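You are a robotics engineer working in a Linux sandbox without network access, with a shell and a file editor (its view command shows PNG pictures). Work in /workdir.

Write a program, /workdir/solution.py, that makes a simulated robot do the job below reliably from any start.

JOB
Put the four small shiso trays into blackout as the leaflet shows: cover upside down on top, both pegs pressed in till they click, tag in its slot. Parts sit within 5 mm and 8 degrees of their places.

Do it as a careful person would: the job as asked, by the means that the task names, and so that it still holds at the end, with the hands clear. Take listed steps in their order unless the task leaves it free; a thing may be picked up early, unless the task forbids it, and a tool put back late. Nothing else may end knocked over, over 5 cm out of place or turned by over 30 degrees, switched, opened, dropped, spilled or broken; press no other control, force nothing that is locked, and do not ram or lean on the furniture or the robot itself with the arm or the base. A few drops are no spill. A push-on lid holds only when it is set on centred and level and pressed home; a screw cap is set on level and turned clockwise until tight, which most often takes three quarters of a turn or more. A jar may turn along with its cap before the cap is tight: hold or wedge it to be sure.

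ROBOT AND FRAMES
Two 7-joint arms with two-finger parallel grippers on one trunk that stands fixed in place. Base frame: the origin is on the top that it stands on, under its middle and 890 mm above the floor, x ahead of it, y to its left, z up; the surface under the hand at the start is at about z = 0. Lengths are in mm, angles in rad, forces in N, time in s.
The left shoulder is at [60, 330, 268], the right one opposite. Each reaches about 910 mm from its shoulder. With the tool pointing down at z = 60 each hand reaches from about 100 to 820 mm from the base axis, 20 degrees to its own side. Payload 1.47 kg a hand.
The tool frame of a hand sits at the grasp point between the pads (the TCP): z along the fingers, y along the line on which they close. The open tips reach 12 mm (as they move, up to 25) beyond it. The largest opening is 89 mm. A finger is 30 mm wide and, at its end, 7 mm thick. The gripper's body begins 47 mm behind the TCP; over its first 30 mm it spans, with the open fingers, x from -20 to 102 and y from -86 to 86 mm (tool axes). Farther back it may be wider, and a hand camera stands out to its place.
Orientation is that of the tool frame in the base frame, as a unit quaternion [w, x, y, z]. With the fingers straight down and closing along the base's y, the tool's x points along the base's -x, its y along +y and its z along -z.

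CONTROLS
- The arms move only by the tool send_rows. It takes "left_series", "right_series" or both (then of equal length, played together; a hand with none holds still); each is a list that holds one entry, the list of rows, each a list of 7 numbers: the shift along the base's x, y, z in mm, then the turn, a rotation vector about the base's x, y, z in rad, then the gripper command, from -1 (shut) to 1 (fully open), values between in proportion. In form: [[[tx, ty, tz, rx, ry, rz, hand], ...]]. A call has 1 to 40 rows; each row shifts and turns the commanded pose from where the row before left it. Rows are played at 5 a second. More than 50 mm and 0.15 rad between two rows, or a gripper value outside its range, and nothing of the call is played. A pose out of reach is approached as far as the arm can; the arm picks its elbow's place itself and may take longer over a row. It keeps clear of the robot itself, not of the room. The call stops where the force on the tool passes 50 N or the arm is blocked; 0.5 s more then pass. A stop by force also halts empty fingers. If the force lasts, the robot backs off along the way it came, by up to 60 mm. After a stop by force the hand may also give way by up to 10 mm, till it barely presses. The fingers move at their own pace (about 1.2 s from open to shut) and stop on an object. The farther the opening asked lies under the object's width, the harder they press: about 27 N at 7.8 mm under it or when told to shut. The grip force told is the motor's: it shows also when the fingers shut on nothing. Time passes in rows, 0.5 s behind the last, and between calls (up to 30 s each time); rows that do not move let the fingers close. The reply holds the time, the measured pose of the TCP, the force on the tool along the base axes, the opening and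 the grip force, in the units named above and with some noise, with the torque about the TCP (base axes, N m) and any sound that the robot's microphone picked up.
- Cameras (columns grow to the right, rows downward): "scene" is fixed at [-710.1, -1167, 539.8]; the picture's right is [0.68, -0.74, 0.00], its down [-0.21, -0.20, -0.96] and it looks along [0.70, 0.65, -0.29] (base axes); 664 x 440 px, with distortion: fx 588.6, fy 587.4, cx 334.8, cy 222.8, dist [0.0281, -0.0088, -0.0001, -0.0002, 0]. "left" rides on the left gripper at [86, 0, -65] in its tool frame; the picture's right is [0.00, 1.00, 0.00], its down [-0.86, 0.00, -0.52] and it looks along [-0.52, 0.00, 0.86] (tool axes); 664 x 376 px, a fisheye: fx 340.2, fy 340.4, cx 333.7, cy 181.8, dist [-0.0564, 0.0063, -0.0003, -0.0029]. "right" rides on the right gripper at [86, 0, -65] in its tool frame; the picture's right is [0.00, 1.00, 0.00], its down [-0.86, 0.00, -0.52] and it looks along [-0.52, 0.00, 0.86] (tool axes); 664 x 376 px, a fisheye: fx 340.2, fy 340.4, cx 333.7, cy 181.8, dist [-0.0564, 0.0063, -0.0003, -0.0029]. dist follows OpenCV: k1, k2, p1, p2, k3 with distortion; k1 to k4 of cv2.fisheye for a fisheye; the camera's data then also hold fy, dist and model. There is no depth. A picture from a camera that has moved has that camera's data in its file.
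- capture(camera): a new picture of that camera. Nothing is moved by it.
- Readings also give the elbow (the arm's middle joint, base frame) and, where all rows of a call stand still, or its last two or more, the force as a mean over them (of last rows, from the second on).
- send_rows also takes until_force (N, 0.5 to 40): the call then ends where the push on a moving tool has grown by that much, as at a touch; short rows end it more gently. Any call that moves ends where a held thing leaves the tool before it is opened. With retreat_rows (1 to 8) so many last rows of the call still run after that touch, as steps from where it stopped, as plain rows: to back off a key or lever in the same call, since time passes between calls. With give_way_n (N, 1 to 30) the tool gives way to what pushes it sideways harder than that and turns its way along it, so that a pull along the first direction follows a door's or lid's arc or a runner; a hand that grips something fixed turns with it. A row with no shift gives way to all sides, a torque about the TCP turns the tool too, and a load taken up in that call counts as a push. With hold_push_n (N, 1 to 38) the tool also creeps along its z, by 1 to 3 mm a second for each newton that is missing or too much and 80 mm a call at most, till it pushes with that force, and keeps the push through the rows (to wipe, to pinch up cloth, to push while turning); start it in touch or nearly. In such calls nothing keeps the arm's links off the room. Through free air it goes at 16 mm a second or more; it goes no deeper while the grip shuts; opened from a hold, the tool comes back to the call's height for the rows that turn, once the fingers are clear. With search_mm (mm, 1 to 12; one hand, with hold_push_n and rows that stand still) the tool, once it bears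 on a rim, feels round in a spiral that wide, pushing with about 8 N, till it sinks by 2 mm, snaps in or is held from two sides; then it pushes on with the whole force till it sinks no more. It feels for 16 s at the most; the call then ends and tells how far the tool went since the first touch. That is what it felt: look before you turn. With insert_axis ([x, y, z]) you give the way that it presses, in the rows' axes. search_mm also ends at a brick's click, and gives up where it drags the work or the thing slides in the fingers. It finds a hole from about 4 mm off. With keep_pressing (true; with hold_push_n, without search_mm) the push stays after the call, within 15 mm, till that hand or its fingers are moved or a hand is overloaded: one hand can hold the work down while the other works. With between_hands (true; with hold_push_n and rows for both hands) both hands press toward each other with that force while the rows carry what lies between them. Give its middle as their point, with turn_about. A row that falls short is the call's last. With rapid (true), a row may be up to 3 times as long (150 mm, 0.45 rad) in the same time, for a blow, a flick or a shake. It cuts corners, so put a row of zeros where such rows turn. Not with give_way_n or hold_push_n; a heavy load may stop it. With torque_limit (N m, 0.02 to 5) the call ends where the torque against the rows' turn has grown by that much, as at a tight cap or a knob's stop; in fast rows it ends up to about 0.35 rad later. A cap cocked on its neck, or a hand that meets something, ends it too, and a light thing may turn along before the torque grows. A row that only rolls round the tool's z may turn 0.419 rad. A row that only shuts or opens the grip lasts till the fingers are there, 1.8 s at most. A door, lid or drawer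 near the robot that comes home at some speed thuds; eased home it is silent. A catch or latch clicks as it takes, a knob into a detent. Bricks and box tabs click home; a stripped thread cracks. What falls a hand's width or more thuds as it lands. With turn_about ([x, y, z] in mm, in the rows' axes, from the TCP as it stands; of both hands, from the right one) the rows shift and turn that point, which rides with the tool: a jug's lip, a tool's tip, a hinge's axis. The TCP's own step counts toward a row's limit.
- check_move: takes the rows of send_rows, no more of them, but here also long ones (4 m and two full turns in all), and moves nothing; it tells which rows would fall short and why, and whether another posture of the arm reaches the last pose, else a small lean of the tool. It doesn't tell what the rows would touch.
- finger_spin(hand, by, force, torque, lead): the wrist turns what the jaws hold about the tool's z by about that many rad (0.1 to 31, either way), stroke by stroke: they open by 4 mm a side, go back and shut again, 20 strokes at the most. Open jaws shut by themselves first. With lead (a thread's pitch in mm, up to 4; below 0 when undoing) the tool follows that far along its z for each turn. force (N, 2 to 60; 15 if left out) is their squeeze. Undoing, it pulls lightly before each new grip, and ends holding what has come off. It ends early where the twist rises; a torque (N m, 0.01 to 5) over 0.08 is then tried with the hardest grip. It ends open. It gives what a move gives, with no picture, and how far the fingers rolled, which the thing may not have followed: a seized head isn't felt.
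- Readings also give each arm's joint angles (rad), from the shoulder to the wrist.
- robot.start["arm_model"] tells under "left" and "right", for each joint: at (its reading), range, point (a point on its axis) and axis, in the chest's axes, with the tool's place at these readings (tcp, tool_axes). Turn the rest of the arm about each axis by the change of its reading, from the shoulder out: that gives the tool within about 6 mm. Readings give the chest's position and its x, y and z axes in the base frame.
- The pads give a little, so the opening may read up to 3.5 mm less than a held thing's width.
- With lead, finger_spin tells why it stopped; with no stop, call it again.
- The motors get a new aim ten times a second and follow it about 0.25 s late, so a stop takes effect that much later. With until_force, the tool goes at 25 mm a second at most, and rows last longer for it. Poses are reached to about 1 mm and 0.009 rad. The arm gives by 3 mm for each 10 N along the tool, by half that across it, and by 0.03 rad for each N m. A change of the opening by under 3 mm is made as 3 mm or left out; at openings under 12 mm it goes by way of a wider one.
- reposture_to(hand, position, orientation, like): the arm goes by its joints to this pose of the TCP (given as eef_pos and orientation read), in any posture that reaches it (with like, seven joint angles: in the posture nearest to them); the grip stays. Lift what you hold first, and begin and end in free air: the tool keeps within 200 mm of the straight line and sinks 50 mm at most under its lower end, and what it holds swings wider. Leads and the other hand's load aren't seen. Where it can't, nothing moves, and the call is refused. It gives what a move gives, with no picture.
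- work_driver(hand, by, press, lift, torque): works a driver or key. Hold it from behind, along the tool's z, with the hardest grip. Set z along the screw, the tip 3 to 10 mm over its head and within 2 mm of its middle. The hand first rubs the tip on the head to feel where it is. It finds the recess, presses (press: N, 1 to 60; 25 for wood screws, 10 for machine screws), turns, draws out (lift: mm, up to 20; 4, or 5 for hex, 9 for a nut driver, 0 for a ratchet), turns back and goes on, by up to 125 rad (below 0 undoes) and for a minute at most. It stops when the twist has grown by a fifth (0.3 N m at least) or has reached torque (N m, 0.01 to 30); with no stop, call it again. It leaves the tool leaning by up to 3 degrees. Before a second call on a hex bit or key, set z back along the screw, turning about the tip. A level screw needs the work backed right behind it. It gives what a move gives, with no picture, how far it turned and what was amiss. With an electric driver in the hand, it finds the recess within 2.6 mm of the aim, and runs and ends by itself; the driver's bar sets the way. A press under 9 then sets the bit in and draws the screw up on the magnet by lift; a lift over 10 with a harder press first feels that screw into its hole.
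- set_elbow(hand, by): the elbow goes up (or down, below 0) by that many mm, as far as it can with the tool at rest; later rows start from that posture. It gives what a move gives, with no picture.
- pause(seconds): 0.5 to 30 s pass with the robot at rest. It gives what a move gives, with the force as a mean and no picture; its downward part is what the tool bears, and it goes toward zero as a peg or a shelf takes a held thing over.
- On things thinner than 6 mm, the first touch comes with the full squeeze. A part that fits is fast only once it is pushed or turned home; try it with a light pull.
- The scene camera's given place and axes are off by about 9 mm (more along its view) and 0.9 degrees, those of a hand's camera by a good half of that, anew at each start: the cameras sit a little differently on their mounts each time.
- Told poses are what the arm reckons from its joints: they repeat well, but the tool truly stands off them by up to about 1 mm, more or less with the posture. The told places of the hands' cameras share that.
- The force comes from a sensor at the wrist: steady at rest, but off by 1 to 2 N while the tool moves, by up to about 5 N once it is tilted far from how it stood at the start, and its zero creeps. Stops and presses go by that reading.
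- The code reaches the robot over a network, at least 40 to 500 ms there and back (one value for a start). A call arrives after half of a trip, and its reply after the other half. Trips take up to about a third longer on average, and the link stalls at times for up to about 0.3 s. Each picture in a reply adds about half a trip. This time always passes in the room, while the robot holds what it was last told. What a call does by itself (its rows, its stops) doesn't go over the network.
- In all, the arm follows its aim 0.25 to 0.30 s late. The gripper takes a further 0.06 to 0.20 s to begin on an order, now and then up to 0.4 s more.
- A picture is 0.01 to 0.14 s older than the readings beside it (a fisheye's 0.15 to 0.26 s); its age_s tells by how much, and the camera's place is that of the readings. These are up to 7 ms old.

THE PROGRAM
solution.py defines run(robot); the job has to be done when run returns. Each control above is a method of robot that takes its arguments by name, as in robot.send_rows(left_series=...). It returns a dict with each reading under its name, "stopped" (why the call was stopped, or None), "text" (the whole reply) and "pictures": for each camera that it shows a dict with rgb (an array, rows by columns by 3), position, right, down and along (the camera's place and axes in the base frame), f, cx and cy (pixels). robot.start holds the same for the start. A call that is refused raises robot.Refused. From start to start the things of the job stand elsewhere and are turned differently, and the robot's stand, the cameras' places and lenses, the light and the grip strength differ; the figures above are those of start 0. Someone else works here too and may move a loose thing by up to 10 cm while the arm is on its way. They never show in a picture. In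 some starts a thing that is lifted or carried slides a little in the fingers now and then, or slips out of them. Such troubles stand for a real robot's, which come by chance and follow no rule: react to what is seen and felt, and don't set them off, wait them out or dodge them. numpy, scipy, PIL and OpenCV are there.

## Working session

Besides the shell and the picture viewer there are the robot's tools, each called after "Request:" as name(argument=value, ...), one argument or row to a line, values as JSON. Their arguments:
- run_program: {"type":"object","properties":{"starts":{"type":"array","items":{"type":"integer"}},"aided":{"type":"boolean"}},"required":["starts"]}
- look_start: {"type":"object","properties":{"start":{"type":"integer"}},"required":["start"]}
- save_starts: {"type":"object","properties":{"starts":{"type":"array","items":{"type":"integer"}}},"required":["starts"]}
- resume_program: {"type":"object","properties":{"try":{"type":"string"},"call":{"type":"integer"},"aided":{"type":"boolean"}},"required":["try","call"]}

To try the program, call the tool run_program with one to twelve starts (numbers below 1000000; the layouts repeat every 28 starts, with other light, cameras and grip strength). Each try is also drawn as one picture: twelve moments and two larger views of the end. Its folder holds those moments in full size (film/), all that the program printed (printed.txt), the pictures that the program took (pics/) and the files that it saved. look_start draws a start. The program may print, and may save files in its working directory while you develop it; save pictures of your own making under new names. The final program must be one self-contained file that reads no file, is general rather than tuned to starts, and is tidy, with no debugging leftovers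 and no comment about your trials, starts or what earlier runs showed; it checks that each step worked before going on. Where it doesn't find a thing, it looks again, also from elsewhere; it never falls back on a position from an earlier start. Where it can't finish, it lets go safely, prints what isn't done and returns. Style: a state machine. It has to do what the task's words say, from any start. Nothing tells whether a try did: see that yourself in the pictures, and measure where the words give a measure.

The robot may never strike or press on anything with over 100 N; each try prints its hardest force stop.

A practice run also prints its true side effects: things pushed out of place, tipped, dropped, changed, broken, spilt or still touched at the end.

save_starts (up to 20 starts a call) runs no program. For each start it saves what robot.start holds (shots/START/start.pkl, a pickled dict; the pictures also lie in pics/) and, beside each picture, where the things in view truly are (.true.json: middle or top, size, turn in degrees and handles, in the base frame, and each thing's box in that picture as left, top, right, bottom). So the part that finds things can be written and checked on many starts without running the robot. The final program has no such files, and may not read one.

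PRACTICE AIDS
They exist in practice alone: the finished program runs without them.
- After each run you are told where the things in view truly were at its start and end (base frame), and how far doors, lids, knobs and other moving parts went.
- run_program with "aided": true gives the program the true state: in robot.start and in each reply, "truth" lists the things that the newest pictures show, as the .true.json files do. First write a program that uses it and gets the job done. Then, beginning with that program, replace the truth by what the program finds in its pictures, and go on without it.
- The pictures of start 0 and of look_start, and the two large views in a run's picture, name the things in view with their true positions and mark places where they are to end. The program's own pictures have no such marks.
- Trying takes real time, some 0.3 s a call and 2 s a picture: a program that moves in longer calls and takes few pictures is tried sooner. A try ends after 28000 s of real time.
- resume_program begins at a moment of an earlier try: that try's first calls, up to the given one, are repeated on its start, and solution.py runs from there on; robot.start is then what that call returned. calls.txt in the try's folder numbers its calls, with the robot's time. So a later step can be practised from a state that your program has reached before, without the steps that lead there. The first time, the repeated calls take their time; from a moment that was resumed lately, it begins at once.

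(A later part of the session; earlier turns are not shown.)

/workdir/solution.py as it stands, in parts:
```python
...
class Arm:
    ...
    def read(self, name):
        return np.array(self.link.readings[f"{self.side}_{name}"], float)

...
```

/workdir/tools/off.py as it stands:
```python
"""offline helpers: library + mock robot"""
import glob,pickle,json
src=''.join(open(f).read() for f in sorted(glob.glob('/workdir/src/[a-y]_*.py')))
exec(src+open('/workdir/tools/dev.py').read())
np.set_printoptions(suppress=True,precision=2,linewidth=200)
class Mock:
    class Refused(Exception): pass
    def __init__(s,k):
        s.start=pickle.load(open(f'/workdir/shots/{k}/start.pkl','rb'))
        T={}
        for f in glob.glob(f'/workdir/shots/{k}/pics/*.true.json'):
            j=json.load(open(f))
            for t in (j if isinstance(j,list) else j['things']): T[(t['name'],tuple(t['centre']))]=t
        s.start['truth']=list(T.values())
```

```bash
cd /workdir && cat tools/mk.sh tools/exp_small.py tools/vis.py tools/verdict.py | head -220; cat /tmp/sub.py; ls tools
```

```text
#!/bin/bash
# dev build: src + dev helpers + given files
cd /workdir; cat src/[a-y]_*.py tools/dev.py ${@:-exp.py} > solution.py; python3 -c "import ast;ast.parse(open('solution.py').read())"

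def run(robot):
    globals().update(MOST_TRIES=6,MOST_TROUBLES=60)
    job=traced(Job(robot)); oc=job.link.call; left={'peg 1':3,'peg 2':3,'tag':4}; st={}
    def call(name,**k):
        r=oc(name,**k)
        if name=='reposture_to' and job.trail and left.get(job.part):
            rng=st.setdefault('rng',np.random.default_rng(int(abs(job.scene['tray'][0][1])*100)))
            if rng.uniform()<0.4:
                left[job.part]-=1; arm=job.plan.arm; arm.grip(arm.opening+8); job.link.rest(2); job.tries.clear()
                t=job.link.robot.capture(camera='scene')
                print('DROP',job.part,arm.pose[0].round().tolist(),[(t['centre'],t['yaw'],t['tilt']) for t in t.get('truth',[]) if ('crop tag' if job.part=='tag' else 'rim peg') in t['name']])
                raise Slipped('test')
        return r
    job.link.call=call
    job.run()
"""offline vision helpers"""
import os; os.environ['OMP_NUM_THREADS']='1'
exec(open('/workdir/tools/off.py').read())
from PIL import Image, ImageDraw
_mock={}
def load(run,n):
    c=pickle.load(open(f'/workdir/runs/{run}/cap_{n:03d}.pkl','rb'))
    k=int(run.split('start')[1])%28
    link=Link(_mock.setdefault(k,Mock(k))); link.readings=c['state']
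    side,p=list(c['pictures'].items())[0]; arm=link.arms[side]; arm.asked=c['asked']
    return c,p,arm
def fresh(): return {s:level([0,0,0],0) for s in SIDES}
def truth_scene(run):
    return true_scene(type('L',(),dict(readings=Mock(int(run.split('start')[1])%28).start)))
def overlay(view,scene,names,scale=2,reach=3,mask=True,text=''):
    img=view.rgb.copy()
    if mask: img=img*(0.75+0.25*view.clear[...,None])+(1-view.clear[...,None])*vec(0.0,0.12,0.2)
    im=Image.fromarray((img*255).clip(0,255).astype(np.uint8)).resize((int(664*scale),int(376*scale)),Image.BICUBIC); d=ImageDraw.Draw(im)
    for n in names:
        if n not in scene or n not in SHAPES: continue
        e=view.edges(scene,n,reach)
        if not len(e.points): continue
        for p,o,s in zip((view.project(e.points)+.5)*scale,e.offsets,e.strengths):
            d.rectangle([p[0]-.6,p[1]-.6,p[0]+.6,p[1]+.6],fill=(0,255,255) if s>.5 and abs(o)<1.2 else (255,0,0) if s>.5 else (120,0,255))
    im=im.rotate(180); ImageDraw.Draw(im).text((3,3),text,fill=(255,255,0)); return im
def montage(ims,cols,out):
    w=max(i.width for i in ims);h=max(i.height for i in ims)
    W=Image.new('RGB',(w*cols,h*((len(ims)+cols-1)//cols)))
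    for i,im in enumerate(ims): W.paste(im,(w*(i%cols),h*(i//cols)))
    W.save(out)
RUNS=[f'033_start{k}' for k in range(6)]+[f'036_start{k}' for k in (6,7,9,10,12,14,15)]
def zoom(view,scene,name,half=45,scale=4,draw=True,text=''):
    c=view.project(scene[name][0]+scene[name][1][:,2]*(25 if name=='tag' else 0))
    x0,y0=int(c[0]-half),int(c[1]-half)
    im=Image.fromarray((view.rgb*255).astype(np.uint8)).crop((x0,y0,x0+2*half,y0+2*half)).resize((2*half*scale,)*2,Image.BICUBIC); d=ImageDraw.Draw(im)
    if draw:
        e=view.edges(scene,name,3)
        if len(e.points):
          for p,o,s in zip((view.project(e.points)+.5-[x0,y0])*scale,e.offsets,e.strengths):
            d.rectangle([p[0]-.6,p[1]-.6,p[0]+.6,p[1]+.6],fill=(0,255,255) if s>.5 and abs(o)<1.2 else (255,0,0) if s>.5 else (120,0,255))
    im=im.rotate(180); ImageDraw.Draw(im).text((3,3),text,fill=(255,255,0)); return im
def replay(run,n):
    """cap of a vision run: (cap, view, eyes with the scene before the look)"""
    c,p,arm=load(run,n); e=Eyes(arm.link,Scene(c['prior'])); e.mounts=c['mounts']
    return c,View(p,arm,e.mounts),e,arm
"""short verdict for runs: python3 tools/verdict.py 044"""
import glob,sys,re
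for d in sorted(glob.glob(f'/workdir/runs/{sys.argv[1]}_start*'),key=lambda d:int(d.split('start')[1])):
    print(d.split('/')[-1],' | '.join(l.strip()[:60] for l in open(d+'/printed.txt') if l.strip()))
def sub(f,a,b,n=1):
    f='/workdir/src/'+f if '/' not in f else f
    s=open(f).read(); assert s.count(a)>=1,(f,a); open(f,'w').write(s.replace(a,b) if n==0 else s.replace(a,b,n))
def cut(f,a,b,new):
    """replace from start of a up to start of b"""
    f='/workdir/src/'+f if '/' not in f else f
    s=open(f).read(); i=s.index(a); j=s.index(b,i) if b else len(s); open(f,'w').write(s[:i]+new+s[j:])
ba.py
base.py
base2.py
cam.py
cm.py
dev.py
exp_base.py
exp_cover.py
exp_drop.py
exp_job.py
exp_small.py
g.py
geo.py
hang.py
kin0.py
leaf.py
lg.sh
m1.py
mk.sh
mont.py
off.py
sect.sh
summ.py
trace.py
trace_eyes.py
truth_eyes.py
verdict.py
vis.py
```

```bash
cd /workdir && cat tools/off.py tools/dev.py tools/trace.py tools/trace_eyes.py; cp -r src /tmp/src_ctx12; cat src/[a-y]_*.py > solution.py; python3 -c "import ast;ast.parse(open('solution.py').read())"
```

```text
"""offline helpers: library + mock robot"""
import glob,pickle,json
src=''.join(open(f).read() for f in sorted(glob.glob('/workdir/src/[a-y]_*.py')))
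exec(src+open('/workdir/tools/dev.py').read())
np.set_printoptions(suppress=True,precision=2,linewidth=200)
class Mock:
    class Refused(Exception): pass
    def __init__(s,k):
        s.start=pickle.load(open(f'/workdir/shots/{k}/start.pkl','rb'))
        T={}
        for f in glob.glob(f'/workdir/shots/{k}/pics/*.true.json'):
            j=json.load(open(f))
            for t in (j if isinstance(j,list) else j['things']): T[(t['name'],tuple(t['centre']))]=t
        s.start['truth']=list(T.values())


# ---- dev helpers
import pickle, time
np.set_printoptions(suppress=True,precision=2,linewidth=200)
def truth(link,name):
    return [t for t in link.readings['truth'] if name in t['name'] and 'trigger' not in t['name']]
def tshow(link,*names):
    for n in names:
        for a in truth(link,n): print('   TRUE',a['name'],a['centre'],a['yaw'],a['tilt'],a['foot_top_z'])
def show(arm,tag=''):
    r=arm.link.readings;h=arm.side
    snd=[l for l in r['text'].split('\n') if 'sound' in l or 'click' in l or 'thud' in l]
    print(tag,h,r['t'],r[h+'_eef_pos'],r['stopped'],'F',r[h+'_wrist_force'],'M',r[h+'_moment'],'w',r[h+'_gripper_width'],r[h+'_finger_force'],'q',np.round(r[h+'_joint angles'],2).tolist(),snd)
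_n=[0]
def snap(link,cam,name=None):
    link.call('pause',seconds=.5)
    r=link.robot.capture(camera=cam); r['state']=link.readings; _n[0]+=1
    pickle.dump(r,open(f'cap_{name or _n[0]}.pkl','wb'))
    if 'truth' in r: link.readings=dict(link.readings,truth=r['truth'])
    return r
def true_pose(t,flipped=False):
    n,c,y=t['name'],np.array(t['centre'],float),t['yaw']*DEG
    if 'watering' in n: return level(c-heading(y-90*DEG)*9+Z*20,y-90*DEG)
    if 'cover' in n: return compose(level(c-Z*20,y-90*DEG),TURNED_OVER) if t['tilt']>90 or flipped else level(c+Z*20,y-90*DEG)
    if 'shiso' in n: return level([c[0],c[1],c[2]-31.5],y)
    if 'tag' in n: return level(c-Z*25,y-90*DEG)
    if 'board' in n: return level([c[0],c[1],8],y+90*DEG)
    if 'leaflet' in n: return level((c-heading(y+90*DEG)*97)*[1,1,0],y+90*DEG)
    if 'bottle' in n: return level(c*[1,1,0],0)
    if 'peg' in n:
        if t['tilt']<30: return level(c,y)
        a=heading(y+90*DEG); return c,np.column_stack([Z,np.cross(a,Z),a])
def true_scene(link):
    s=Scene(); T=lambda n:truth(link,n)
    for k,n in (('tray','watering'),('cover','cover'),('tag','crop tag'),('board','board')): s[k]=true_pose(T(n)[0])
    s.update(zip(PEGS,[true_pose(t) for t in T('rim peg')]))
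    s.update(zip(('pink','purple','orange','blue'),sorted([true_pose(t) for t in T('shiso')],key=lambda p:(p[0][0]>380,p[0][1]))))
    s['leaflet']=true_pose(T('leaflet')[0]); s['bottle']=true_pose(T('bottle')[0])
    return s

import builtins
_log=open('log.txt','w')
def print(*a,**k):
    builtins.print(*a,file=_log,flush=True)
    if a and isinstance(a[0],str) and not a[0].startswith((' ','==','DROP')) and not a[0].endswith(': test'): builtins.print(' '.join(map(str,a))[:110])
def traced(job):
    link=job.link; oc=link.call; cpu=[time.process_time()]
    def call(name,**k):
        h=k.get('hand') or ('left' if 'left_series' in k else 'right'); arm=link.arms[h]; q0=arm.posture; t0=link.readings['t']+time.process_time()-cpu[0]
        try: return oc(name,**k)
        except Unreachable as e:
            print('      REFUSED',name,h,q0,k.get('like') and np.array(k['like']),e); name='pause'; raise
        finally:
            r=link.readings; cpu[0]=time.process_time()
            extra=[l.replace("the force on the tool changed by as much as was asked; the commanded pose now lies on the row's line, as far along as the tool got",'TOUCH') for l in r['text'].split('\n') if not l.startswith(('left_','right_','t:','chest','left joints','right joints','stops so far','head pan'))]
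            if name=='reposture_to': print('      GLIDE',h,round(r['t']-t0,2),round(np.abs(arm.posture-q0).max(),2),round(np.abs(arm.posture-k['like']).max(),2),q0.round(2).tolist(),arm.posture.round(2).tolist())
            if name!='pause' and (extra or 'until_force' in k or name=='send_rows' and np.abs(arm.force).max()>5):
                print('     ',name,h,k.get('until_force',''),r['t'],r[h+'_eef_pos'],'F',r[h+'_wrist_force'],'w',r[h+'_gripper_width'],extra)
    link.call=call
    for nm in ('survey','calibrate','seat_pot','check_pots','lay_cover','shift_cover','place_peg','shift_part','place_tag','peg_to_rack','peg_to_tray','press_peg','insert_tag','check_all','recover','seek','gauge_hang','find_again','shift_tag'):
        def wrap_(f,nm=nm):
            def g(*a,**k):
                print('==',nm,job.part,link.readings['t'],*([a[0][0]] if nm in('seek',) else []))
                r=f(*a,**k)
                if nm=='gauge_hang': print('    hang',r)
                return r
            g.__name__=nm; return g
        if hasattr(job,nm): setattr(job,nm,wrap_(getattr(job,nm)))
    oe=job.enter
    def enter(plans):
        p=oe(plans); print('   plan',p.arm.side,round(p.cost,1),'tilt',round(np.arccos(min(1,-p.path[min(1,len(p.path)-1)][1][2,2]))/DEG),'args',[np.round(np.array(a,float),2).tolist() for b in getattr(p.choice,'arguments',()) for a in (b[:10]+b[11:] if isinstance(b,Flip) else [b])]); return p
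    job.enter=enter
    return job
def run(robot):
    traced(Job(robot)).run()

TRUE_NAME={'tray':'watering','cover':'cover','tag':'crop tag','board':'board','pot':'shiso','peg':'rim peg','leaflet':'leaflet','bottle':'bottle'}
_caps=[0]; _ctx={}
_op=Eyes.picture
def _picture(s,arm):
    s.link.rest(); r=s.link.robot.capture(camera=arm.side); _caps[0]+=1
    pickle.dump(dict(pictures=r['pictures'],truth=r.get('truth'),state={k:v for k,v in s.link.readings.items() if k not in('truth','pictures')},names=_ctx.get('names',()),held=_ctx.get('held'),prior=dict(s.scene),asked=arm.asked,mounts=dict(s.mounts)),open(f'cap_{_caps[0]:03d}.pkl','wb'))
    _ctx['truth']=r.get('truth')
    return View(r['pictures'][arm.side],arm,s.mounts)
Eyes.picture=_picture
def _desc(s,n):
    p=s.scene[n]; out=f'{n} {p[0].round(1).tolist()} yaw {yaw_of(p)/DEG:.0f} tilt {np.arccos(np.clip(p[1][2,2],-1,1))/DEG:.0f}'
    k=kind(n); c=[t for t in _ctx.get('truth') or [] if TRUE_NAME.get(k,'?') in t['name'] and 'trigger' not in t['name']]
    if c and k not in('leaflet','bottle','board'):
        mid=p[0]+p[1]@{'tray':vec(9,0,-20)}.get(k,Z*{'pot':31.5,'tag':25,'cover':-20}.get(k,0))
        t=min(c,key=lambda t:np.linalg.norm(t['centre']-mid)); out+=f' ERR {(mid-t["centre"]).round(1).tolist()} ttilt {t["tilt"]}'
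    return out
_or=Eyes.review
def _review(s,arm,names,held):
    _ctx.update(names=names,held=held); _ctx['in']=1; before=dict(s.scene); t=time.process_time()
    missed=_or(s,arm,names,held); _ctx.update(names=(),held=None); _ctx['in']=0
    for n in s.scene:
        d=np.linalg.norm(s.scene[n][0]-before[n][0])
        if n in names or n==held or d>4 or n in missed: print(f'   see {_caps[0]}','MISSED'*(n in missed),_desc(s,n),f'moved {d:.1f}')
    if time.process_time()-t>3: print('   slow',round(time.process_time()-t,1))
    return missed
Eyes.review=_review
_oa=Eyes.accept
def _accept(s,name,seen):
    ok=_oa(s,name,seen)
    if not _ctx.get('in'): print(f'   found {_caps[0]}',ok,round(merit(seen),2),seen.count,_desc(s,name) if ok else name)
    return ok
Eyes.accept=_accept
```

Request:
run_program(
  starts=[102,103,104,105],
)

```text
start 102: the program ran to its end; ended at 706 s after 452 calls; force stops 0; side effects: none; picture: runs/050_start102/film.png
truly, at the start (base frame, mm): square watering tray middle [259.0, -121.0, 28.0], turned -176.0 degrees; small shiso tray middle [285.0, 295.0, 40.0], turned -91.0 degrees; small shiso tray middle [423.0, 155.0, 40.0], turned 0.0 degrees; small shiso tray middle [285.0, 155.0, 40.0], turned 91.0 degrees; small shiso tray middle [539.0, 300.0, 32.0], turned 158.0 degrees; square cover tray middle [313.0, -467.0, 28.0], turned -169.0 degrees; crop tag middle [187.0, 300.0, 37.0], turned -90.0 degrees; rim peg middle [187.0, 215.0, 29.0], turned -90.0 degrees; rim peg middle [176.0, 83.0, 17.0], turned 164.0 degrees; blackout leaflet middle [595.0, -100.0, 133.0], turned -90.0 degrees; misting bottle trigger middle [269.0, 458.0, 184.0], turned to -0.0 degrees (shut 0.0, open 20.0); tray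 work board middle [325.0, -100.0, 17.0], turned -90.0 degrees; misting bottle middle [239.0, 463.0, 114.0], turned 170.0 degrees
truly, at the end (base frame, mm): square watering tray middle [259.0, -120.0, 28.0], turned -176.0 degrees; square cover tray middle [259.0, -129.0, 68.0], turned 4.0 degrees; crop tag middle [251.0, 2.0, 51.0], turned 4.0 degrees; rim peg middle [126.0, -139.0, 54.0], turned 178.0 degrees; rim peg middle [393.0, -120.0, 54.0], turned 34.0 degrees; misting bottle trigger middle [269.0, 458.0, 184.0], turned to -0.0 degrees (shut 0.0, open 20.0); misting bottle middle [239.0, 463.0, 114.0], turned 170.0 degrees
truly, parts that move: misting bottle trigger turns from 0 (shut) to 20 (open) degrees: -0 at the start, -0 to -0 on the way, -0 at the end
The blackout set is complete.

start 103: the program ran to its end; ended at 818 s after 497 calls; force stops 0; side effects: none; picture: runs/050_start103/film.png
truly, at the start (base frame, mm): square watering tray middle [326.0, 222.0, 28.0], turned -90.0 degrees; small shiso tray middle [282.0, 597.0, 40.0], turned -91.0 degrees; small shiso tray middle [419.0, 457.0, 40.0], turned 0.0 degrees; small shiso tray middle [281.0, 457.0, 40.0], turned 91.0 degrees; small shiso tray middle [466.0, 616.0, 40.0], turned -105.0 degrees; square cover tray middle [232.0, -120.0, 28.0], turned 2.0 degrees; crop tag middle [184.0, 603.0, 37.0], turned -90.0 degrees; rim peg middle [190.0, 392.0, 17.0], turned 175.0 degrees; rim peg middle [183.0, 458.0, 29.0], turned -90.0 degrees; misting bottle trigger middle [269.0, 758.0, 184.0], turned to -0.0 degrees (shut 0.0, open 20.0); misting bottle middle [239.0, 763.0, 114.0], turned 170.0 degrees; blackout leaflet middle [600.0, 274.0, 133.0],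 turned -90.0 degrees; tray work board middle [320.0, 202.0, 17.0], turned -90.0 degrees
truly, at the end (base frame, mm): square watering tray middle [327.0, 222.0, 28.0], turned -90.0 degrees; square cover tray middle [336.0, 222.0, 68.0], turned -90.0 degrees; crop tag middle [204.0, 222.0, 51.0], turned 89.0 degrees; rim peg middle [335.0, 88.0, 54.0], turned -37.0 degrees; rim peg middle [337.0, 356.0, 54.0], turned -61.0 degrees; misting bottle middle [239.0, 763.0, 114.0], turned 170.0 degrees
truly, parts that move: misting bottle trigger turns from 0 (shut) to 20 (open) degrees: -0 at the start, -0 to -0 on the way, -0 at the end
The blackout set is complete.

start 104: the program ran to its end; ended at 720 s after 415 calls; force stops 0; side effects: none; picture: runs/050_start104/film.png
truly, at the start (base frame, mm): square watering tray middle [331.0, -80.0, 28.0], turned -90.0 degrees; small shiso tray middle [296.0, 345.0, 40.0], turned -99.0 degrees; small shiso tray middle [457.0, 189.0, 40.0], turned 76.0 degrees; small shiso tray middle [285.0, 155.0, 40.0], turned 91.0 degrees; small shiso tray middle [547.0, 331.0, 32.0], turned 91.0 degrees; square cover tray middle [321.0, -459.0, 28.0], turned -91.0 degrees; crop tag middle [187.0, 300.0, 37.0], turned -90.0 degrees; rim peg middle [187.0, 215.0, 29.0], turned -90.0 degrees; rim peg middle [174.0, 63.0, 17.0], turned -59.0 degrees; misting bottle trigger middle [269.0, 458.0, 184.0], turned to -0.0 degrees (shut 0.0, open 20.0); blackout leaflet middle [595.0, -100.0, 133.0], turned -90.0 degrees; misting bottle middle [239.0, 463.0, 114.0], turned 170.0 degrees; tray work board middle [325.0, -100.0, 17.0], turned -90.0 degrees
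truly, at the end (base frame, mm): square watering tray middle [332.0, -80.0, 28.0], turned -90.0 degrees; square cover tray middle [340.0, -79.0, 68.0], turned 90.0 degrees; crop tag middle [209.0, -81.0, 51.0], turned 90.0 degrees; rim peg middle [341.0, -214.0, 54.0], turned -88.0 degrees; rim peg middle [340.0, 54.0, 54.0], turned 99.0 degrees; misting bottle trigger middle [269.0, 458.0, 184.0], turned to -0.0 degrees (shut 0.0, open 20.0); misting bottle middle [239.0, 463.0, 114.0], turned 170.0 degrees
truly, parts that move: misting bottle trigger turns from 0 (shut) to 20 (open) degrees: -0 at the start, -0 to -0 on the way, -0 at the end
The blackout set is complete.

start 105: the program ran to its end; ended at 632 s after 408 calls; force stops 0; side effects: none; picture: runs/050_start105/film.png
truly, at the start (base frame, mm): square watering tray middle [320.0, -176.0, 28.0], turned -91.0 degrees; small shiso tray middle [282.0, 200.0, 40.0], turned -92.0 degrees; small shiso tray middle [417.0, 57.0, 40.0], turned -1.0 degrees; small shiso tray middle [279.0, 60.0, 40.0], turned 90.0 degrees; small shiso tray middle [475.0, 228.0, 40.0], turned -161.0 degrees; square cover tray middle [318.0, -573.0, 28.0], turned 89.0 degrees; crop tag middle [184.0, 207.0, 37.0], turned -91.0 degrees; rim peg middle [209.0, 101.0, 17.0], turned 164.0 degrees; rim peg middle [125.0, 62.0, 9.0], turned -147.0 degrees; misting bottle trigger middle [269.0, 358.0, 184.0], turned to -0.0 degrees (shut 0.0, open 20.0); blackout leaflet middle [604.0, -180.0, 133.0], turned -90.0 degrees; tray work board middle [313.0, -196.0, 17.0], turned -91.0 degrees; misting bottle middle [239.0, 363.0, 114.0], turned 170.0 degrees
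truly, at the end (base frame, mm): square watering tray middle [321.0, -177.0, 28.0], turned -91.0 degrees; small shiso tray middle [275.0, -121.0, 46.0], turned -1.0 degrees; small shiso tray middle [383.0, -231.0, 46.0], turned 89.0 degrees; small shiso tray middle [273.0, -231.0, 46.0], turned 179.0 degrees; square cover tray middle [330.0, -176.0, 68.0], turned -91.0 degrees; crop tag middle [198.0, -175.0, 51.0], turned 89.0 degrees; rim peg middle [328.0, -311.0, 54.0], turned -79.0 degrees; rim peg middle [331.0, -43.0, 55.0], turned -136.0 degrees
truly, parts that move: misting bottle trigger turns from 0 (shut) to 20 (open) degrees: -0 at the start, -0 to -0 on the way, -0 at the end
The blackout set is complete.
```

```bash
cd /workdir && cp solution.py /tmp/final_v1.py; for f in runs/0{3[3-9],4[0-6]}_start*/log.txt; do grep -n -B1 -A0 "left the tool\|: a held\|Slipped" $f | grep -v "^--" | grep -i "GLIDE\|send_rows\|reposture_to\|peg\|tag" | head -4 | sed "s|^|$(basename $(dirname $f)) |" | cut -c1-200; done | head -80
```

```text
036_start10 310-      send_rows right 5 731.7 [186.7, 196.3, 77.8] F [-0.5, 0.3, 0.3] w 14.0 []
036_start10 311:      send_rows right  735.2 [186.1, 195.5, 136.9] F [-0.2, -0.3, -0.1] w 0.0 ['stopped in row 5 (right hand): the held thing left the tool; the commanded pose is now the measured one'
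036_start10 312:insert_tag: Slipped: stopped in row 5 (right hand): the held thing left the tool; the commanded pose is now the measured one
036_start12 95-      send_rows left 5 191.4 [416.0, 128.9, 81.7] F [0.1, 0.2, -0.1] w 44.5 []
036_start12 96:      send_rows left  195.0 [416.6, 128.6, 173.4] F [0.0, 0.0, 0.1] w 0.0 ['stopped in row 5 (left hand): the held thing left the tool; the commanded pose is now the measured one']
036_start7 105-      send_rows left 5 198.4 [474.5, 542.3, 81.4] F [0.5, 0.1, 0.2] w 43.6 []
036_start7 106:      send_rows left  201.7 [473.9, 542.7, 172.9] F [0.1, 0.2, -0.1] w 0.0 ['stopped in row 5 (left hand): the held thing left the tool; the commanded pose is now the measured one']
036_start7 261-      GLIDE right 1.9 0.89 0.14 [1.48, 0.86, -0.3, 1.16, 0.25, 1.15, -0.92] [1.39, 0.97, -0.23, 0.96, 0.2, 1.23, -1.8]
036_start7 262:      reposture_to right  548.1 [262.6, 334.0, 101.3] F [0.2, 0.0, -0.4] w 0.0 ['stopped (right hand): the held thing left the tool; the commanded pose is now the measured one']
036_start9 88-      send_rows right 5 148.6 [422.8, 55.5, 82.1] F [0.1, 0.2, -0.3] w 43.5 []
036_start9 89:      send_rows right  151.8 [423.5, 55.2, 173.2] F [0.2, -0.1, -0.1] w 0.0 ['stopped in row 5 (right hand): the held thing left the tool; the commanded pose is now the measured one']
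036_start9 146-      send_rows right 5 284.6 [284.3, 55.5, 81.5] F [-0.1, -0.1, -0.5] w 43.5 []
036_start9 147:      send_rows right  289.6 [332.4, -70.5, 172.5] F [-0.1, 0.3, -0.3] w 0.0 ['stopped in row 4 (right hand): the held thing left the tool; the commanded pose is now the measured one']
038_start33 130-      send_rows right 5 253.7 [469.2, 98.0, 81.0] F [-0.2, -0.3, -0.1] w 44.3 []
038_start33 131:      send_rows right  257.6 [468.8, 98.5, 172.5] F [-0.1, -0.2, 0.0] w 0.0 ['heard: thud', 'stopped in row 6 (right hand): the held thing left the tool; the commanded pose is now the 
038_start33 191-      send_rows left 5 405.8 [573.3, 272.9, 73.1] F [0.2, -0.3, 0.4] w 44.3 []
038_start33 192:      send_rows left  409.2 [572.6, 272.7, 171.5] F [0.1, -0.2, -0.1] w 0.0 ['stopped in row 5 (left hand): the held thing left the tool; the commanded pose is now the measured one']
039_start36 173-      send_rows right 5 387.7 [214.2, -650.2, 59.5] F [-1.5, -0.1, -0.7] w 40.0 []
039_start36 174:      send_rows right  393.9 [367.0, -587.9, 307.0] F [-1.3, 0.2, -1.3] w 0.0 ['stopped in row 19 (right hand): the held thing left the tool; the commanded pose is now the measured one
040_start36 220-      GLIDE right 1.6 0.34 0.01 [0.21, -0.62, 0.2, 2.82, 0.56, 0.8, -1.87] [-0.13, -0.58, 0.26, 2.82, 0.56, 0.89, -2.08]
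040_start36 221:      reposture_to right  493.4 [346.7, -243.0, 149.9] F [0.0, 0.3, -1.3] w 0.0 ['stopped (right hand): the held thing left the tool; the commanded pose is now the measured one']
040_start36 296-      GLIDE right 1.7 0.67 0.06 [0.14, -0.42, -0.38, 2.69, 0.11, 1.03, -1.58] [-0.21, -0.49, -0.48, 2.84, 0.15, 1.0, -2.25]
040_start36 297:      reposture_to right  651.2 [274.1, -412.4, 106.6] F [0.3, 0.5, -1.8] w 0.0 ['stopped (right hand): the held thing left the tool; the commanded pose is now the measured one']
040_start37 98-      send_rows right 5 163.8 [421.9, 55.0, 81.0] F [-0.3, -0.1, -0.1] w 43.7 []
040_start37 99:      send_rows right  167.1 [422.3, 55.1, 167.9] F [-0.3, 0.1, 0.0] w 0.0 ['stopped in row 4 (right hand): the held thing left the tool; the commanded pose is now the measured one']
040_start37 113-      send_rows right 5 190.5 [424.9, 51.5, 81.3] F [-0.1, 0.0, -0.3] w 44.1 []
040_start37 114:      send_rows right  193.8 [425.3, 50.7, 166.5] F [-0.2, -0.1, -0.6] w 0.0 ['stopped in row 4 (right hand): the held thing left the tool; the commanded pose is now the measured one']
040_start38 98-      send_rows right 5 207.6 [421.6, 54.4, 80.7] F [-0.1, 0.3, -0.1] w 43.7 []
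040_start38 99:      send_rows right  212.0 [422.7, 54.3, 173.2] F [0.2, 0.0, 0.0] w 0.0 ['heard: thud', 'stopped in row 6 (right hand): the held thing left the tool; the commanded pose is now the mea
040_start38 178-      send_rows right 5 428.1 [234.4, -567.1, 60.1] F [1.9, 3.6, -1.5] w 39.9 []
040_start38 179:      send_rows right  434.2 [366.7, -570.0, 264.1] F [2.1, 3.7, -1.6] w 0.0 ['stopped in row 15 (right hand): the held thing left the tool; the commanded pose is now the measured one'
041_start40 105-      send_rows left 5 230.7 [415.5, 129.7, 80.8] F [0.4, 0.0, -0.1] w 43.7 []
041_start40 106:      send_rows left  234.7 [415.7, 128.7, 173.1] F [0.2, -0.4, -0.3] w 0.0 ['stopped in row 6 (left hand): the held thing left the tool; the commanded pose is now the measured one']
041_start41 119-      send_rows left 5 220.3 [411.4, 111.0, 81.8] F [0.0, 0.2, 0.0] w 43.9 []
041_start41 120:      send_rows left  223.5 [411.1, 111.0, 173.3] F [-0.2, 0.2, -0.1] w 0.0 ['stopped in row 6 (left hand): the held thing left the tool; the commanded pose is now the measured one']
042_start46 274-      send_rows right 5 677.6 [177.6, 91.4, 35.1] F [0.3, 0.2, 0.1] w 26.0 []
042_start46 275:      send_rows right  681.5 [177.2, 90.7, 100.5] F [0.1, 0.0, -0.1] w 0.0 ['stopped in row 6 (right hand): the held thing left the tool; the commanded pose is now the measured one']
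042_start49 237-      GLIDE right 1.89 0.79 0.08 [1.11, 0.14, 0.11, 2.26, -0.02, 0.74, -1.73] [0.99, 0.12, 0.19, 2.3, -0.03, 0.73, -0.94]
042_start49 238:      reposture_to right  499.8 [231.1, 83.3, 101.3] F [0.7, 0.3, 0.6] w 0.0 ['stopped (right hand): the held thing left the tool; the commanded pose is now the measured one']
042_start53 291-      GLIDE left 1.6 0.37 0.05 [-0.13, -0.31, -0.33, 2.56, -0.15, 1.18, 0.17] [0.23, -0.16, -0.02, 2.4, -0.2, 1.2, -0.2]
042_start53 292:      reposture_to left  613.9 [385.5, 301.9, 159.2] F [-0.5, -0.2, 0.2] w 0.0 ['heard: thud', 'stopped (left hand): the held thing left the tool; the commanded pose is now the measure
042_start53 293:peg_to_tray: stopped (left hand): the held thing left the tool; the commanded pose is now the measured one
042_start54 171-      send_rows right 5 390.6 [470.2, -560.6, 60.4] F [0.3, 0.1, 0.1] w 39.2 []
042_start54 172:      send_rows right  402.4 [320.2, -435.6, 336.8] F [0.2, -0.1, 0.0] w 0.0 ['stopped in row 6 (right hand): the held thing left the tool; the commanded pose is now the measured one']
044_start67 103-      send_rows right 5 232.2 [423.6, 54.7, 80.9] F [0.3, 0.2, -0.4] w 43.7 []
044_start67 104:      send_rows right  236.1 [422.8, 55.3, 173.9] F [0.1, 0.2, 0.0] w 0.0 ['stopped in row 6 (right hand): the held thing left the tool; the commanded pose is now the measured one']
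044_start67 149-      send_rows right 5 362.2 [285.6, 195.0, 81.1] F [-0.1, -0.1, -0.2] w 43.7 []
044_start67 150:      send_rows right  366.2 [285.2, 194.5, 174.0] F [-0.3, 0.4, 0.3] w 0.0 ['stopped in row 6 (right hand): the held thing left the tool; the commanded pose is now the measured one']
046_start68 295-      send_rows left  345.5 [278.0, 131.9, 82.0] F [0.6, 0.1, 0.0] w 17.5 ['head pan, tilt: [-0.346, 1.115]']
046_start68 296:      send_rows left  347.3 [277.1, 131.0, 172.8] F [0.0, 0.2, -0.1] w 0.0 ['head pan, tilt: [-0.346, 1.115]', 'stopped in row 6 (left hand): the held thing left the tool; the commande
046_start68 373-      send_rows right  433.4 [239.2, -651.3, 60.6] F [-0.2, 0.0, -0.3] w 25.9 ['head pan, tilt: [-0.346, 1.115]']
046_start68 374:      send_rows right  440.0 [299.1, -487.6, 331.7] F [-0.3, -0.4, -0.8] w 0.0 ['head pan, tilt: [-0.346, 1.115]', 'stopped in row 30 (right hand): the held thing left the tool; the co
046_start73 185-      send_rows right 5 429.6 [386.5, -84.0, 59.2] F [-0.5, 0.4, -0.5] w 39.6 []
046_start73 186:      send_rows right  442.5 [199.7, -64.8, 385.9] F [0.0, 0.5, 0.5] w 0.0 ['stopped in row 3 (right hand): the held thing left the tool; the commanded pose is now the measured one']
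046_start74 129-      send_rows left 5 254.0 [539.7, 299.6, 72.6] F [0.0, -0.1, 0.3] w 43.5 []
046_start74 130:      send_rows left  257.9 [539.1, 298.7, 173.0] F [-0.2, -0.1, -0.2] w 0.0 ['stopped in row 7 (left hand): the held thing left the tool; the commanded pose is now the measured one']
046_start74 144-      send_rows left 5 279.6 [561.5, 305.3, 73.5] F [0.0, 0.2, 0.2] w 44.1 []
046_start74 145:      send_rows left  283.4 [561.0, 304.3, 171.9] F [-0.3, 0.2, -0.1] w 0.0 ['stopped in row 5 (left hand): the held thing left the tool; the commanded pose is now the measured one']
046_start76 117-      send_rows left 5 220.3 [547.4, 331.1, 73.1] F [0.2, 0.2, 0.2] w 43.7 []
046_start76 118:      send_rows left  223.6 [546.6, 330.6, 153.2] F [0.0, 0.2, 0.0] w 0.0 ['stopped in row 5 (left hand): the held thing left the tool; the commanded pose is now the measured one']
046_start77 116-      send_rows left 5 249.2 [474.8, 227.7, 81.5] F [-0.3, 0.3, 0.2] w 43.5 []
046_start77 117:      send_rows left  252.9 [475.2, 227.5, 171.9] F [-0.2, 0.5, 0.2] w 0.0 ['stopped in row 5 (left hand): the held thing left the tool; the commanded pose is now the measured one']
046_start77 147-      send_rows right 5 324.1 [282.5, 198.8, 81.3] F [0.2, 0.1, 0.3] w 43.3 []
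046_start77 148:      send_rows right  327.9 [281.9, 199.3, 166.9] F [0.0, 0.0, -0.2] w 0.0 ['stopped in row 4 (right hand): the held thing left the tool; the commanded pose is now the measured one']
046_start78 104-      send_rows right 5 180.5 [423.0, 55.1, 81.3] F [0.3, 0.3, 0.0] w 43.7 []
046_start78 105:      send_rows right  183.6 [422.6, 54.5, 166.7] F [0.4, -0.2, -0.3] w 0.0 ['stopped in row 4 (right hand): the held thing left the tool; the commanded pose is now the measured one']
046_start78 282-      GLIDE right 2.04 0.71 0.02 [-1.44, 0.92, 1.54, 2.34, -0.7, 1.8, -2.65] [-1.22, 0.52, 1.18, 2.35, -0.45, 1.69, -1.94]
046_start78 283:      reposture_to right  546.1 [257.1, -386.8, 98.6] F [0.6, 0.6, 0.2] w 0.0 ['stopped (right hand): the held thing left the tool; the commanded pose is now the measured one']
```

```bash
cd /workdir && grep -h "^DROP" runs/049_start*/log.txt | cut -c1-170; grep -n "def \|^class \|^[A-Z_]* *=" src/e_eyes.py
```

```text
DROP peg 2 [316.0, 10.0, 153.0] [([360.0, 11.0, 26.0], -85.0, 180), ([183.0, 100.0, 29.0], -91.0, 0)]
DROP peg 1 [330.0, -95.0, 165.0] [([360.0, 11.0, 26.0], -85.0, 180), ([325.0, -85.0, 100.0], -66.0, 91)]
DROP peg 1 [450.0, 22.0, 280.0] [([360.0, 11.0, 26.0], -85.0, 180), ([489.0, -8.0, 9.0], -4.0, 90)]
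DROP peg 1 [215.0, 570.0, 90.0] [([172.0, 584.0, 17.0], -125.0, 90), ([248.0, 589.0, 17.0], 116.0, 90)]
DROP peg 1 [526.0, 347.0, 229.0] [([172.0, 584.0, 17.0], -125.0, 90), ([481.0, 359.0, 11.0], -114.0, 97)]
DROP peg 1 [304.0, 92.0, 256.0] [([176.0, 2.0, 17.0], 96.0, 92), ([379.0, 117.0, 26.0], -59.0, 180)]
DROP peg 2 [318.0, 37.0, 200.0] [([272.0, 94.0, 17.0], -135.0, 90), ([379.0, 117.0, 26.0], -59.0, 180)]
DROP peg 2 [281.0, 6.0, 90.0] [([229.0, -26.0, 26.0], -54.0, 180), ([379.0, 117.0, 26.0], -59.0, 180)]
DROP peg 1 [406.0, 129.0, 187.0] [([229.0, -26.0, 26.0], -54.0, 180), ([399.0, 141.0, 26.0], -98.0, 180)]
DROP peg 2 [369.0, 66.0, 184.0] [([412.0, 52.0, 17.0], -113.0, 90), ([399.0, 141.0, 26.0], -98.0, 180)]
DROP peg 1 [377.0, 22.0, 128.0] [([340.0, -45.0, 54.0], -62.0, 0), ([415.0, -35.0, 17.0], 17.0, 90)]
DROP tag [189.0, 257.0, 236.0] [([153.0, 282.0, 6.0], 163.0, 90)]
DROP peg 1 [366.0, -181.0, 159.0] [([363.0, -181.0, 106.0], -145.0, 0), ([187.0, 55.0, 29.0], -90.0, 0)]
DROP peg 2 [339.0, -314.0, 155.0] [([363.0, -181.0, 106.0], -145.0, 0), ([346.0, -323.0, 17.0], -140.0, 90)]
DROP peg 2 [409.0, -330.0, 189.0] [([334.0, -314.0, 54.0], 167.0, 0), ([253.0, -375.0, 26.0], -59.0, 180)]
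DROP peg 2 [298.0, 80.0, 136.0] [([307.0, 76.0, 17.0], -128.0, 90), ([189.0, 83.0, 17.0], 155.0, 90)]
DROP peg 1 [216.0, 117.0, 99.0] [([307.0, 76.0, 17.0], -128.0, 90), ([192.0, 100.0, 17.0], 136.0, 90)]
DROP peg 1 [277.0, 140.0, 101.0] [([304.0, 76.0, 17.0], -128.0, 90), ([325.0, 108.0, 17.0], -124.0, 90)]
DROP peg 1 [367.0, 12.0, 107.0] [([304.0, 76.0, 17.0], -128.0, 90), ([412.0, -38.0, 17.0], -158.0, 90)]
DROP peg 2 [284.0, 50.0, 169.0] [([396.0, 112.0, 17.0], 75.0, 90), ([378.0, -115.0, 54.0], -167.0, 1)]
DROP peg 2 [110.0, 19.0, 541.0] [([288.0, 104.0, 17.0], 119.0, 90), ([378.0, -115.0, 54.0], -167.0, 1)]
DROP tag [238.0, 137.0, 145.0] [([216.0, 156.0, 31.0], -114.0, 90)]
DROP peg 2 [184.0, 180.0, 207.0] [([161.0, 146.0, 11.0], -71.0, 98), ([186.0, -4.0, 17.0], -171.0, 90)]
DROP peg 1 [226.0, 15.0, 102.0] [([161.0, 146.0, 11.0], -71.0, 98), ([274.0, 76.0, 26.0], -144.0, 180)]
DROP peg 1 [326.0, -30.0, 127.0] [([161.0, 146.0, 11.0], -72.0, 98), ([355.0, 31.0, 17.0], -25.0, 90)]
DROP peg 1 [294.0, 28.0, 160.0] [([161.0, 146.0, 11.0], -72.0, 98), ([383.0, 52.0, 17.0], -75.0, 90)]
DROP peg 2 [267.0, 40.0, 104.0] [([275.0, 42.0, 17.0], -99.0, 90), ([159.0, -200.0, 54.0], -24.0, 1)]
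DROP peg 2 [537.0, -131.0, 260.0] [([453.0, -130.0, 17.0], -84.0, 90), ([159.0, -200.0, 54.0], -24.0, 1)]
DROP peg 2 [363.0, -132.0, 166.0] [([363.0, -130.0, 106.0], -144.0, 0), ([204.0, 77.0, 17.0], 98.0, 90)]
DROP peg 2 [341.0, -264.0, 154.0] [([340.0, -264.0, 61.0], -171.0, 1), ([204.0, 77.0, 17.0], 98.0, 90)]
DROP peg 1 [249.0, 95.0, 102.0] [([342.0, -264.0, 55.0], -171.0, 1), ([287.0, 143.0, 17.0], 140.0, 90)]
DROP peg 1 [257.0, 302.0, 266.0] [([342.0, -264.0, 55.0], -171.0, 1), ([232.0, 323.0, 19.0], 111.0, 144)]
DROP peg 2 [286.0, 26.0, 146.0] [([239.0, 82.0, 17.0], -141.0, 90), ([173.0, -81.0, 17.0], -147.0, 90)]
DROP peg 2 [227.0, 59.0, 100.0] [([202.0, -138.0, 17.0], -98.0, 90), ([173.0, -81.0, 17.0], -147.0, 90)]
DROP peg 1 [291.0, -165.0, 229.0] [([202.0, -138.0, 17.0], -98.0, 90), ([141.0, -219.0, 9.0], -165.0, 90)]
DROP peg 2 [189.0, -114.0, 135.0] [([176.0, -139.0, 17.0], -148.0, 90), ([141.0, -219.0, 9.0], -165.0, 90)]
DROP peg 1 [127.0, -104.0, 98.0] [([176.0, -139.0, 17.0], -148.0, 90), ([40.0, -47.0, 16.0], -43.0, 116)]
7:LOOKALIKES = {"peg": (*SEATS, *PEGS, "leaflet"), "bottle": ("tray", "leaflet"), "leaflet": ("board",),
11:class View:
14:    def __init__(self, picture, arm, mounts):
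22:    def pose(self):
25:    def project(self, points):
33:    def behind(self, point, z):
38:    def sample(self, image, points):
42:    def blot(self, mask, spheres):
50:    def mask_robot(self, arm):
65:    def unexplained(self, scene, name):
77:    def sharpness(self, points):
81:    def depths(self, scene, names, points):
91:    def shows(self, scene, name, point):
96:    def outline(self, scene, name):
113:    def edges(self, scene, name, reach):
134:def nudged(pose, twist):
138:def twist_to(pose, goal):
142:def stiffness(shifts, turns, axes=np.eye(3)):
152:def adjust(scene, views, beliefs, reaches, calibrate=False):
181:def support(scene, views, name):
187:def plan_outline(name, pose, spacing):
199:def slopes(views, images, grid):
210:def peaks(scene, views, name, stance, centre, half, count):
235:def dark_room(views, obstacles, low, counts):
246:def dark_slabs(scene, views, centre, half, count):
253:    def darkness(points):
274:def find_print(view, pose, half, step):
292:def ink_spots(view, mask, centre, half, count):
305:SEARCH = {"board": (6, np.pi), "leaflet": (10, 2 * np.pi), "bottle": (5, 2 * np.pi), "tray": (6, np.pi / 2), "cover": (6, np.pi / 2),
308:STANCES = {"board": [level([0, 0, 8], 0)], "leaflet": [level([0, 0, 0], 0)], "bottle": [level([0, 0, 0], 0)], "tray": [level([0, 0, 48], 0)],
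314:SLIDES = [vec(x, 0, z) for x, z in ((0, 0), (6, 0), (-6, 0), (0, 6), (0, -6))]
320:def merit(sighting):
324:def worth(sighting):
328:class Eyes:
331:    def __init__(self, link, scene):
335:    def picture(self, arm):
339:    def fit(self, name, views, pose, firmness, reaches):
344:    def flat(self, name, pose):
350:    def sight(self, name, views, pose, reaches=WIDE):
362:    def sight_tag(self, views, pose):
370:        def moved(twist):
374:        def cost(twist):
381:    def on_ray(self, view, pose):
388:    def search_tag(self, views, centre, half):
400:    def search_tilted(self, scene, views, centre, half):
407:    def search(self, name, views, centre=TABLE[0], half=TABLE[1]):
431:    def accept(self, name, sighting):
438:    def follow(self, name, view):
455:    def glance(self, name, view):
465:    def follow_held(self, name, view, axes):
473:    def review(self, arm, names, held):
482:    def discover(self, names, views):
489:    def calibrate(self, views):
498:    def survey(self, views):
```

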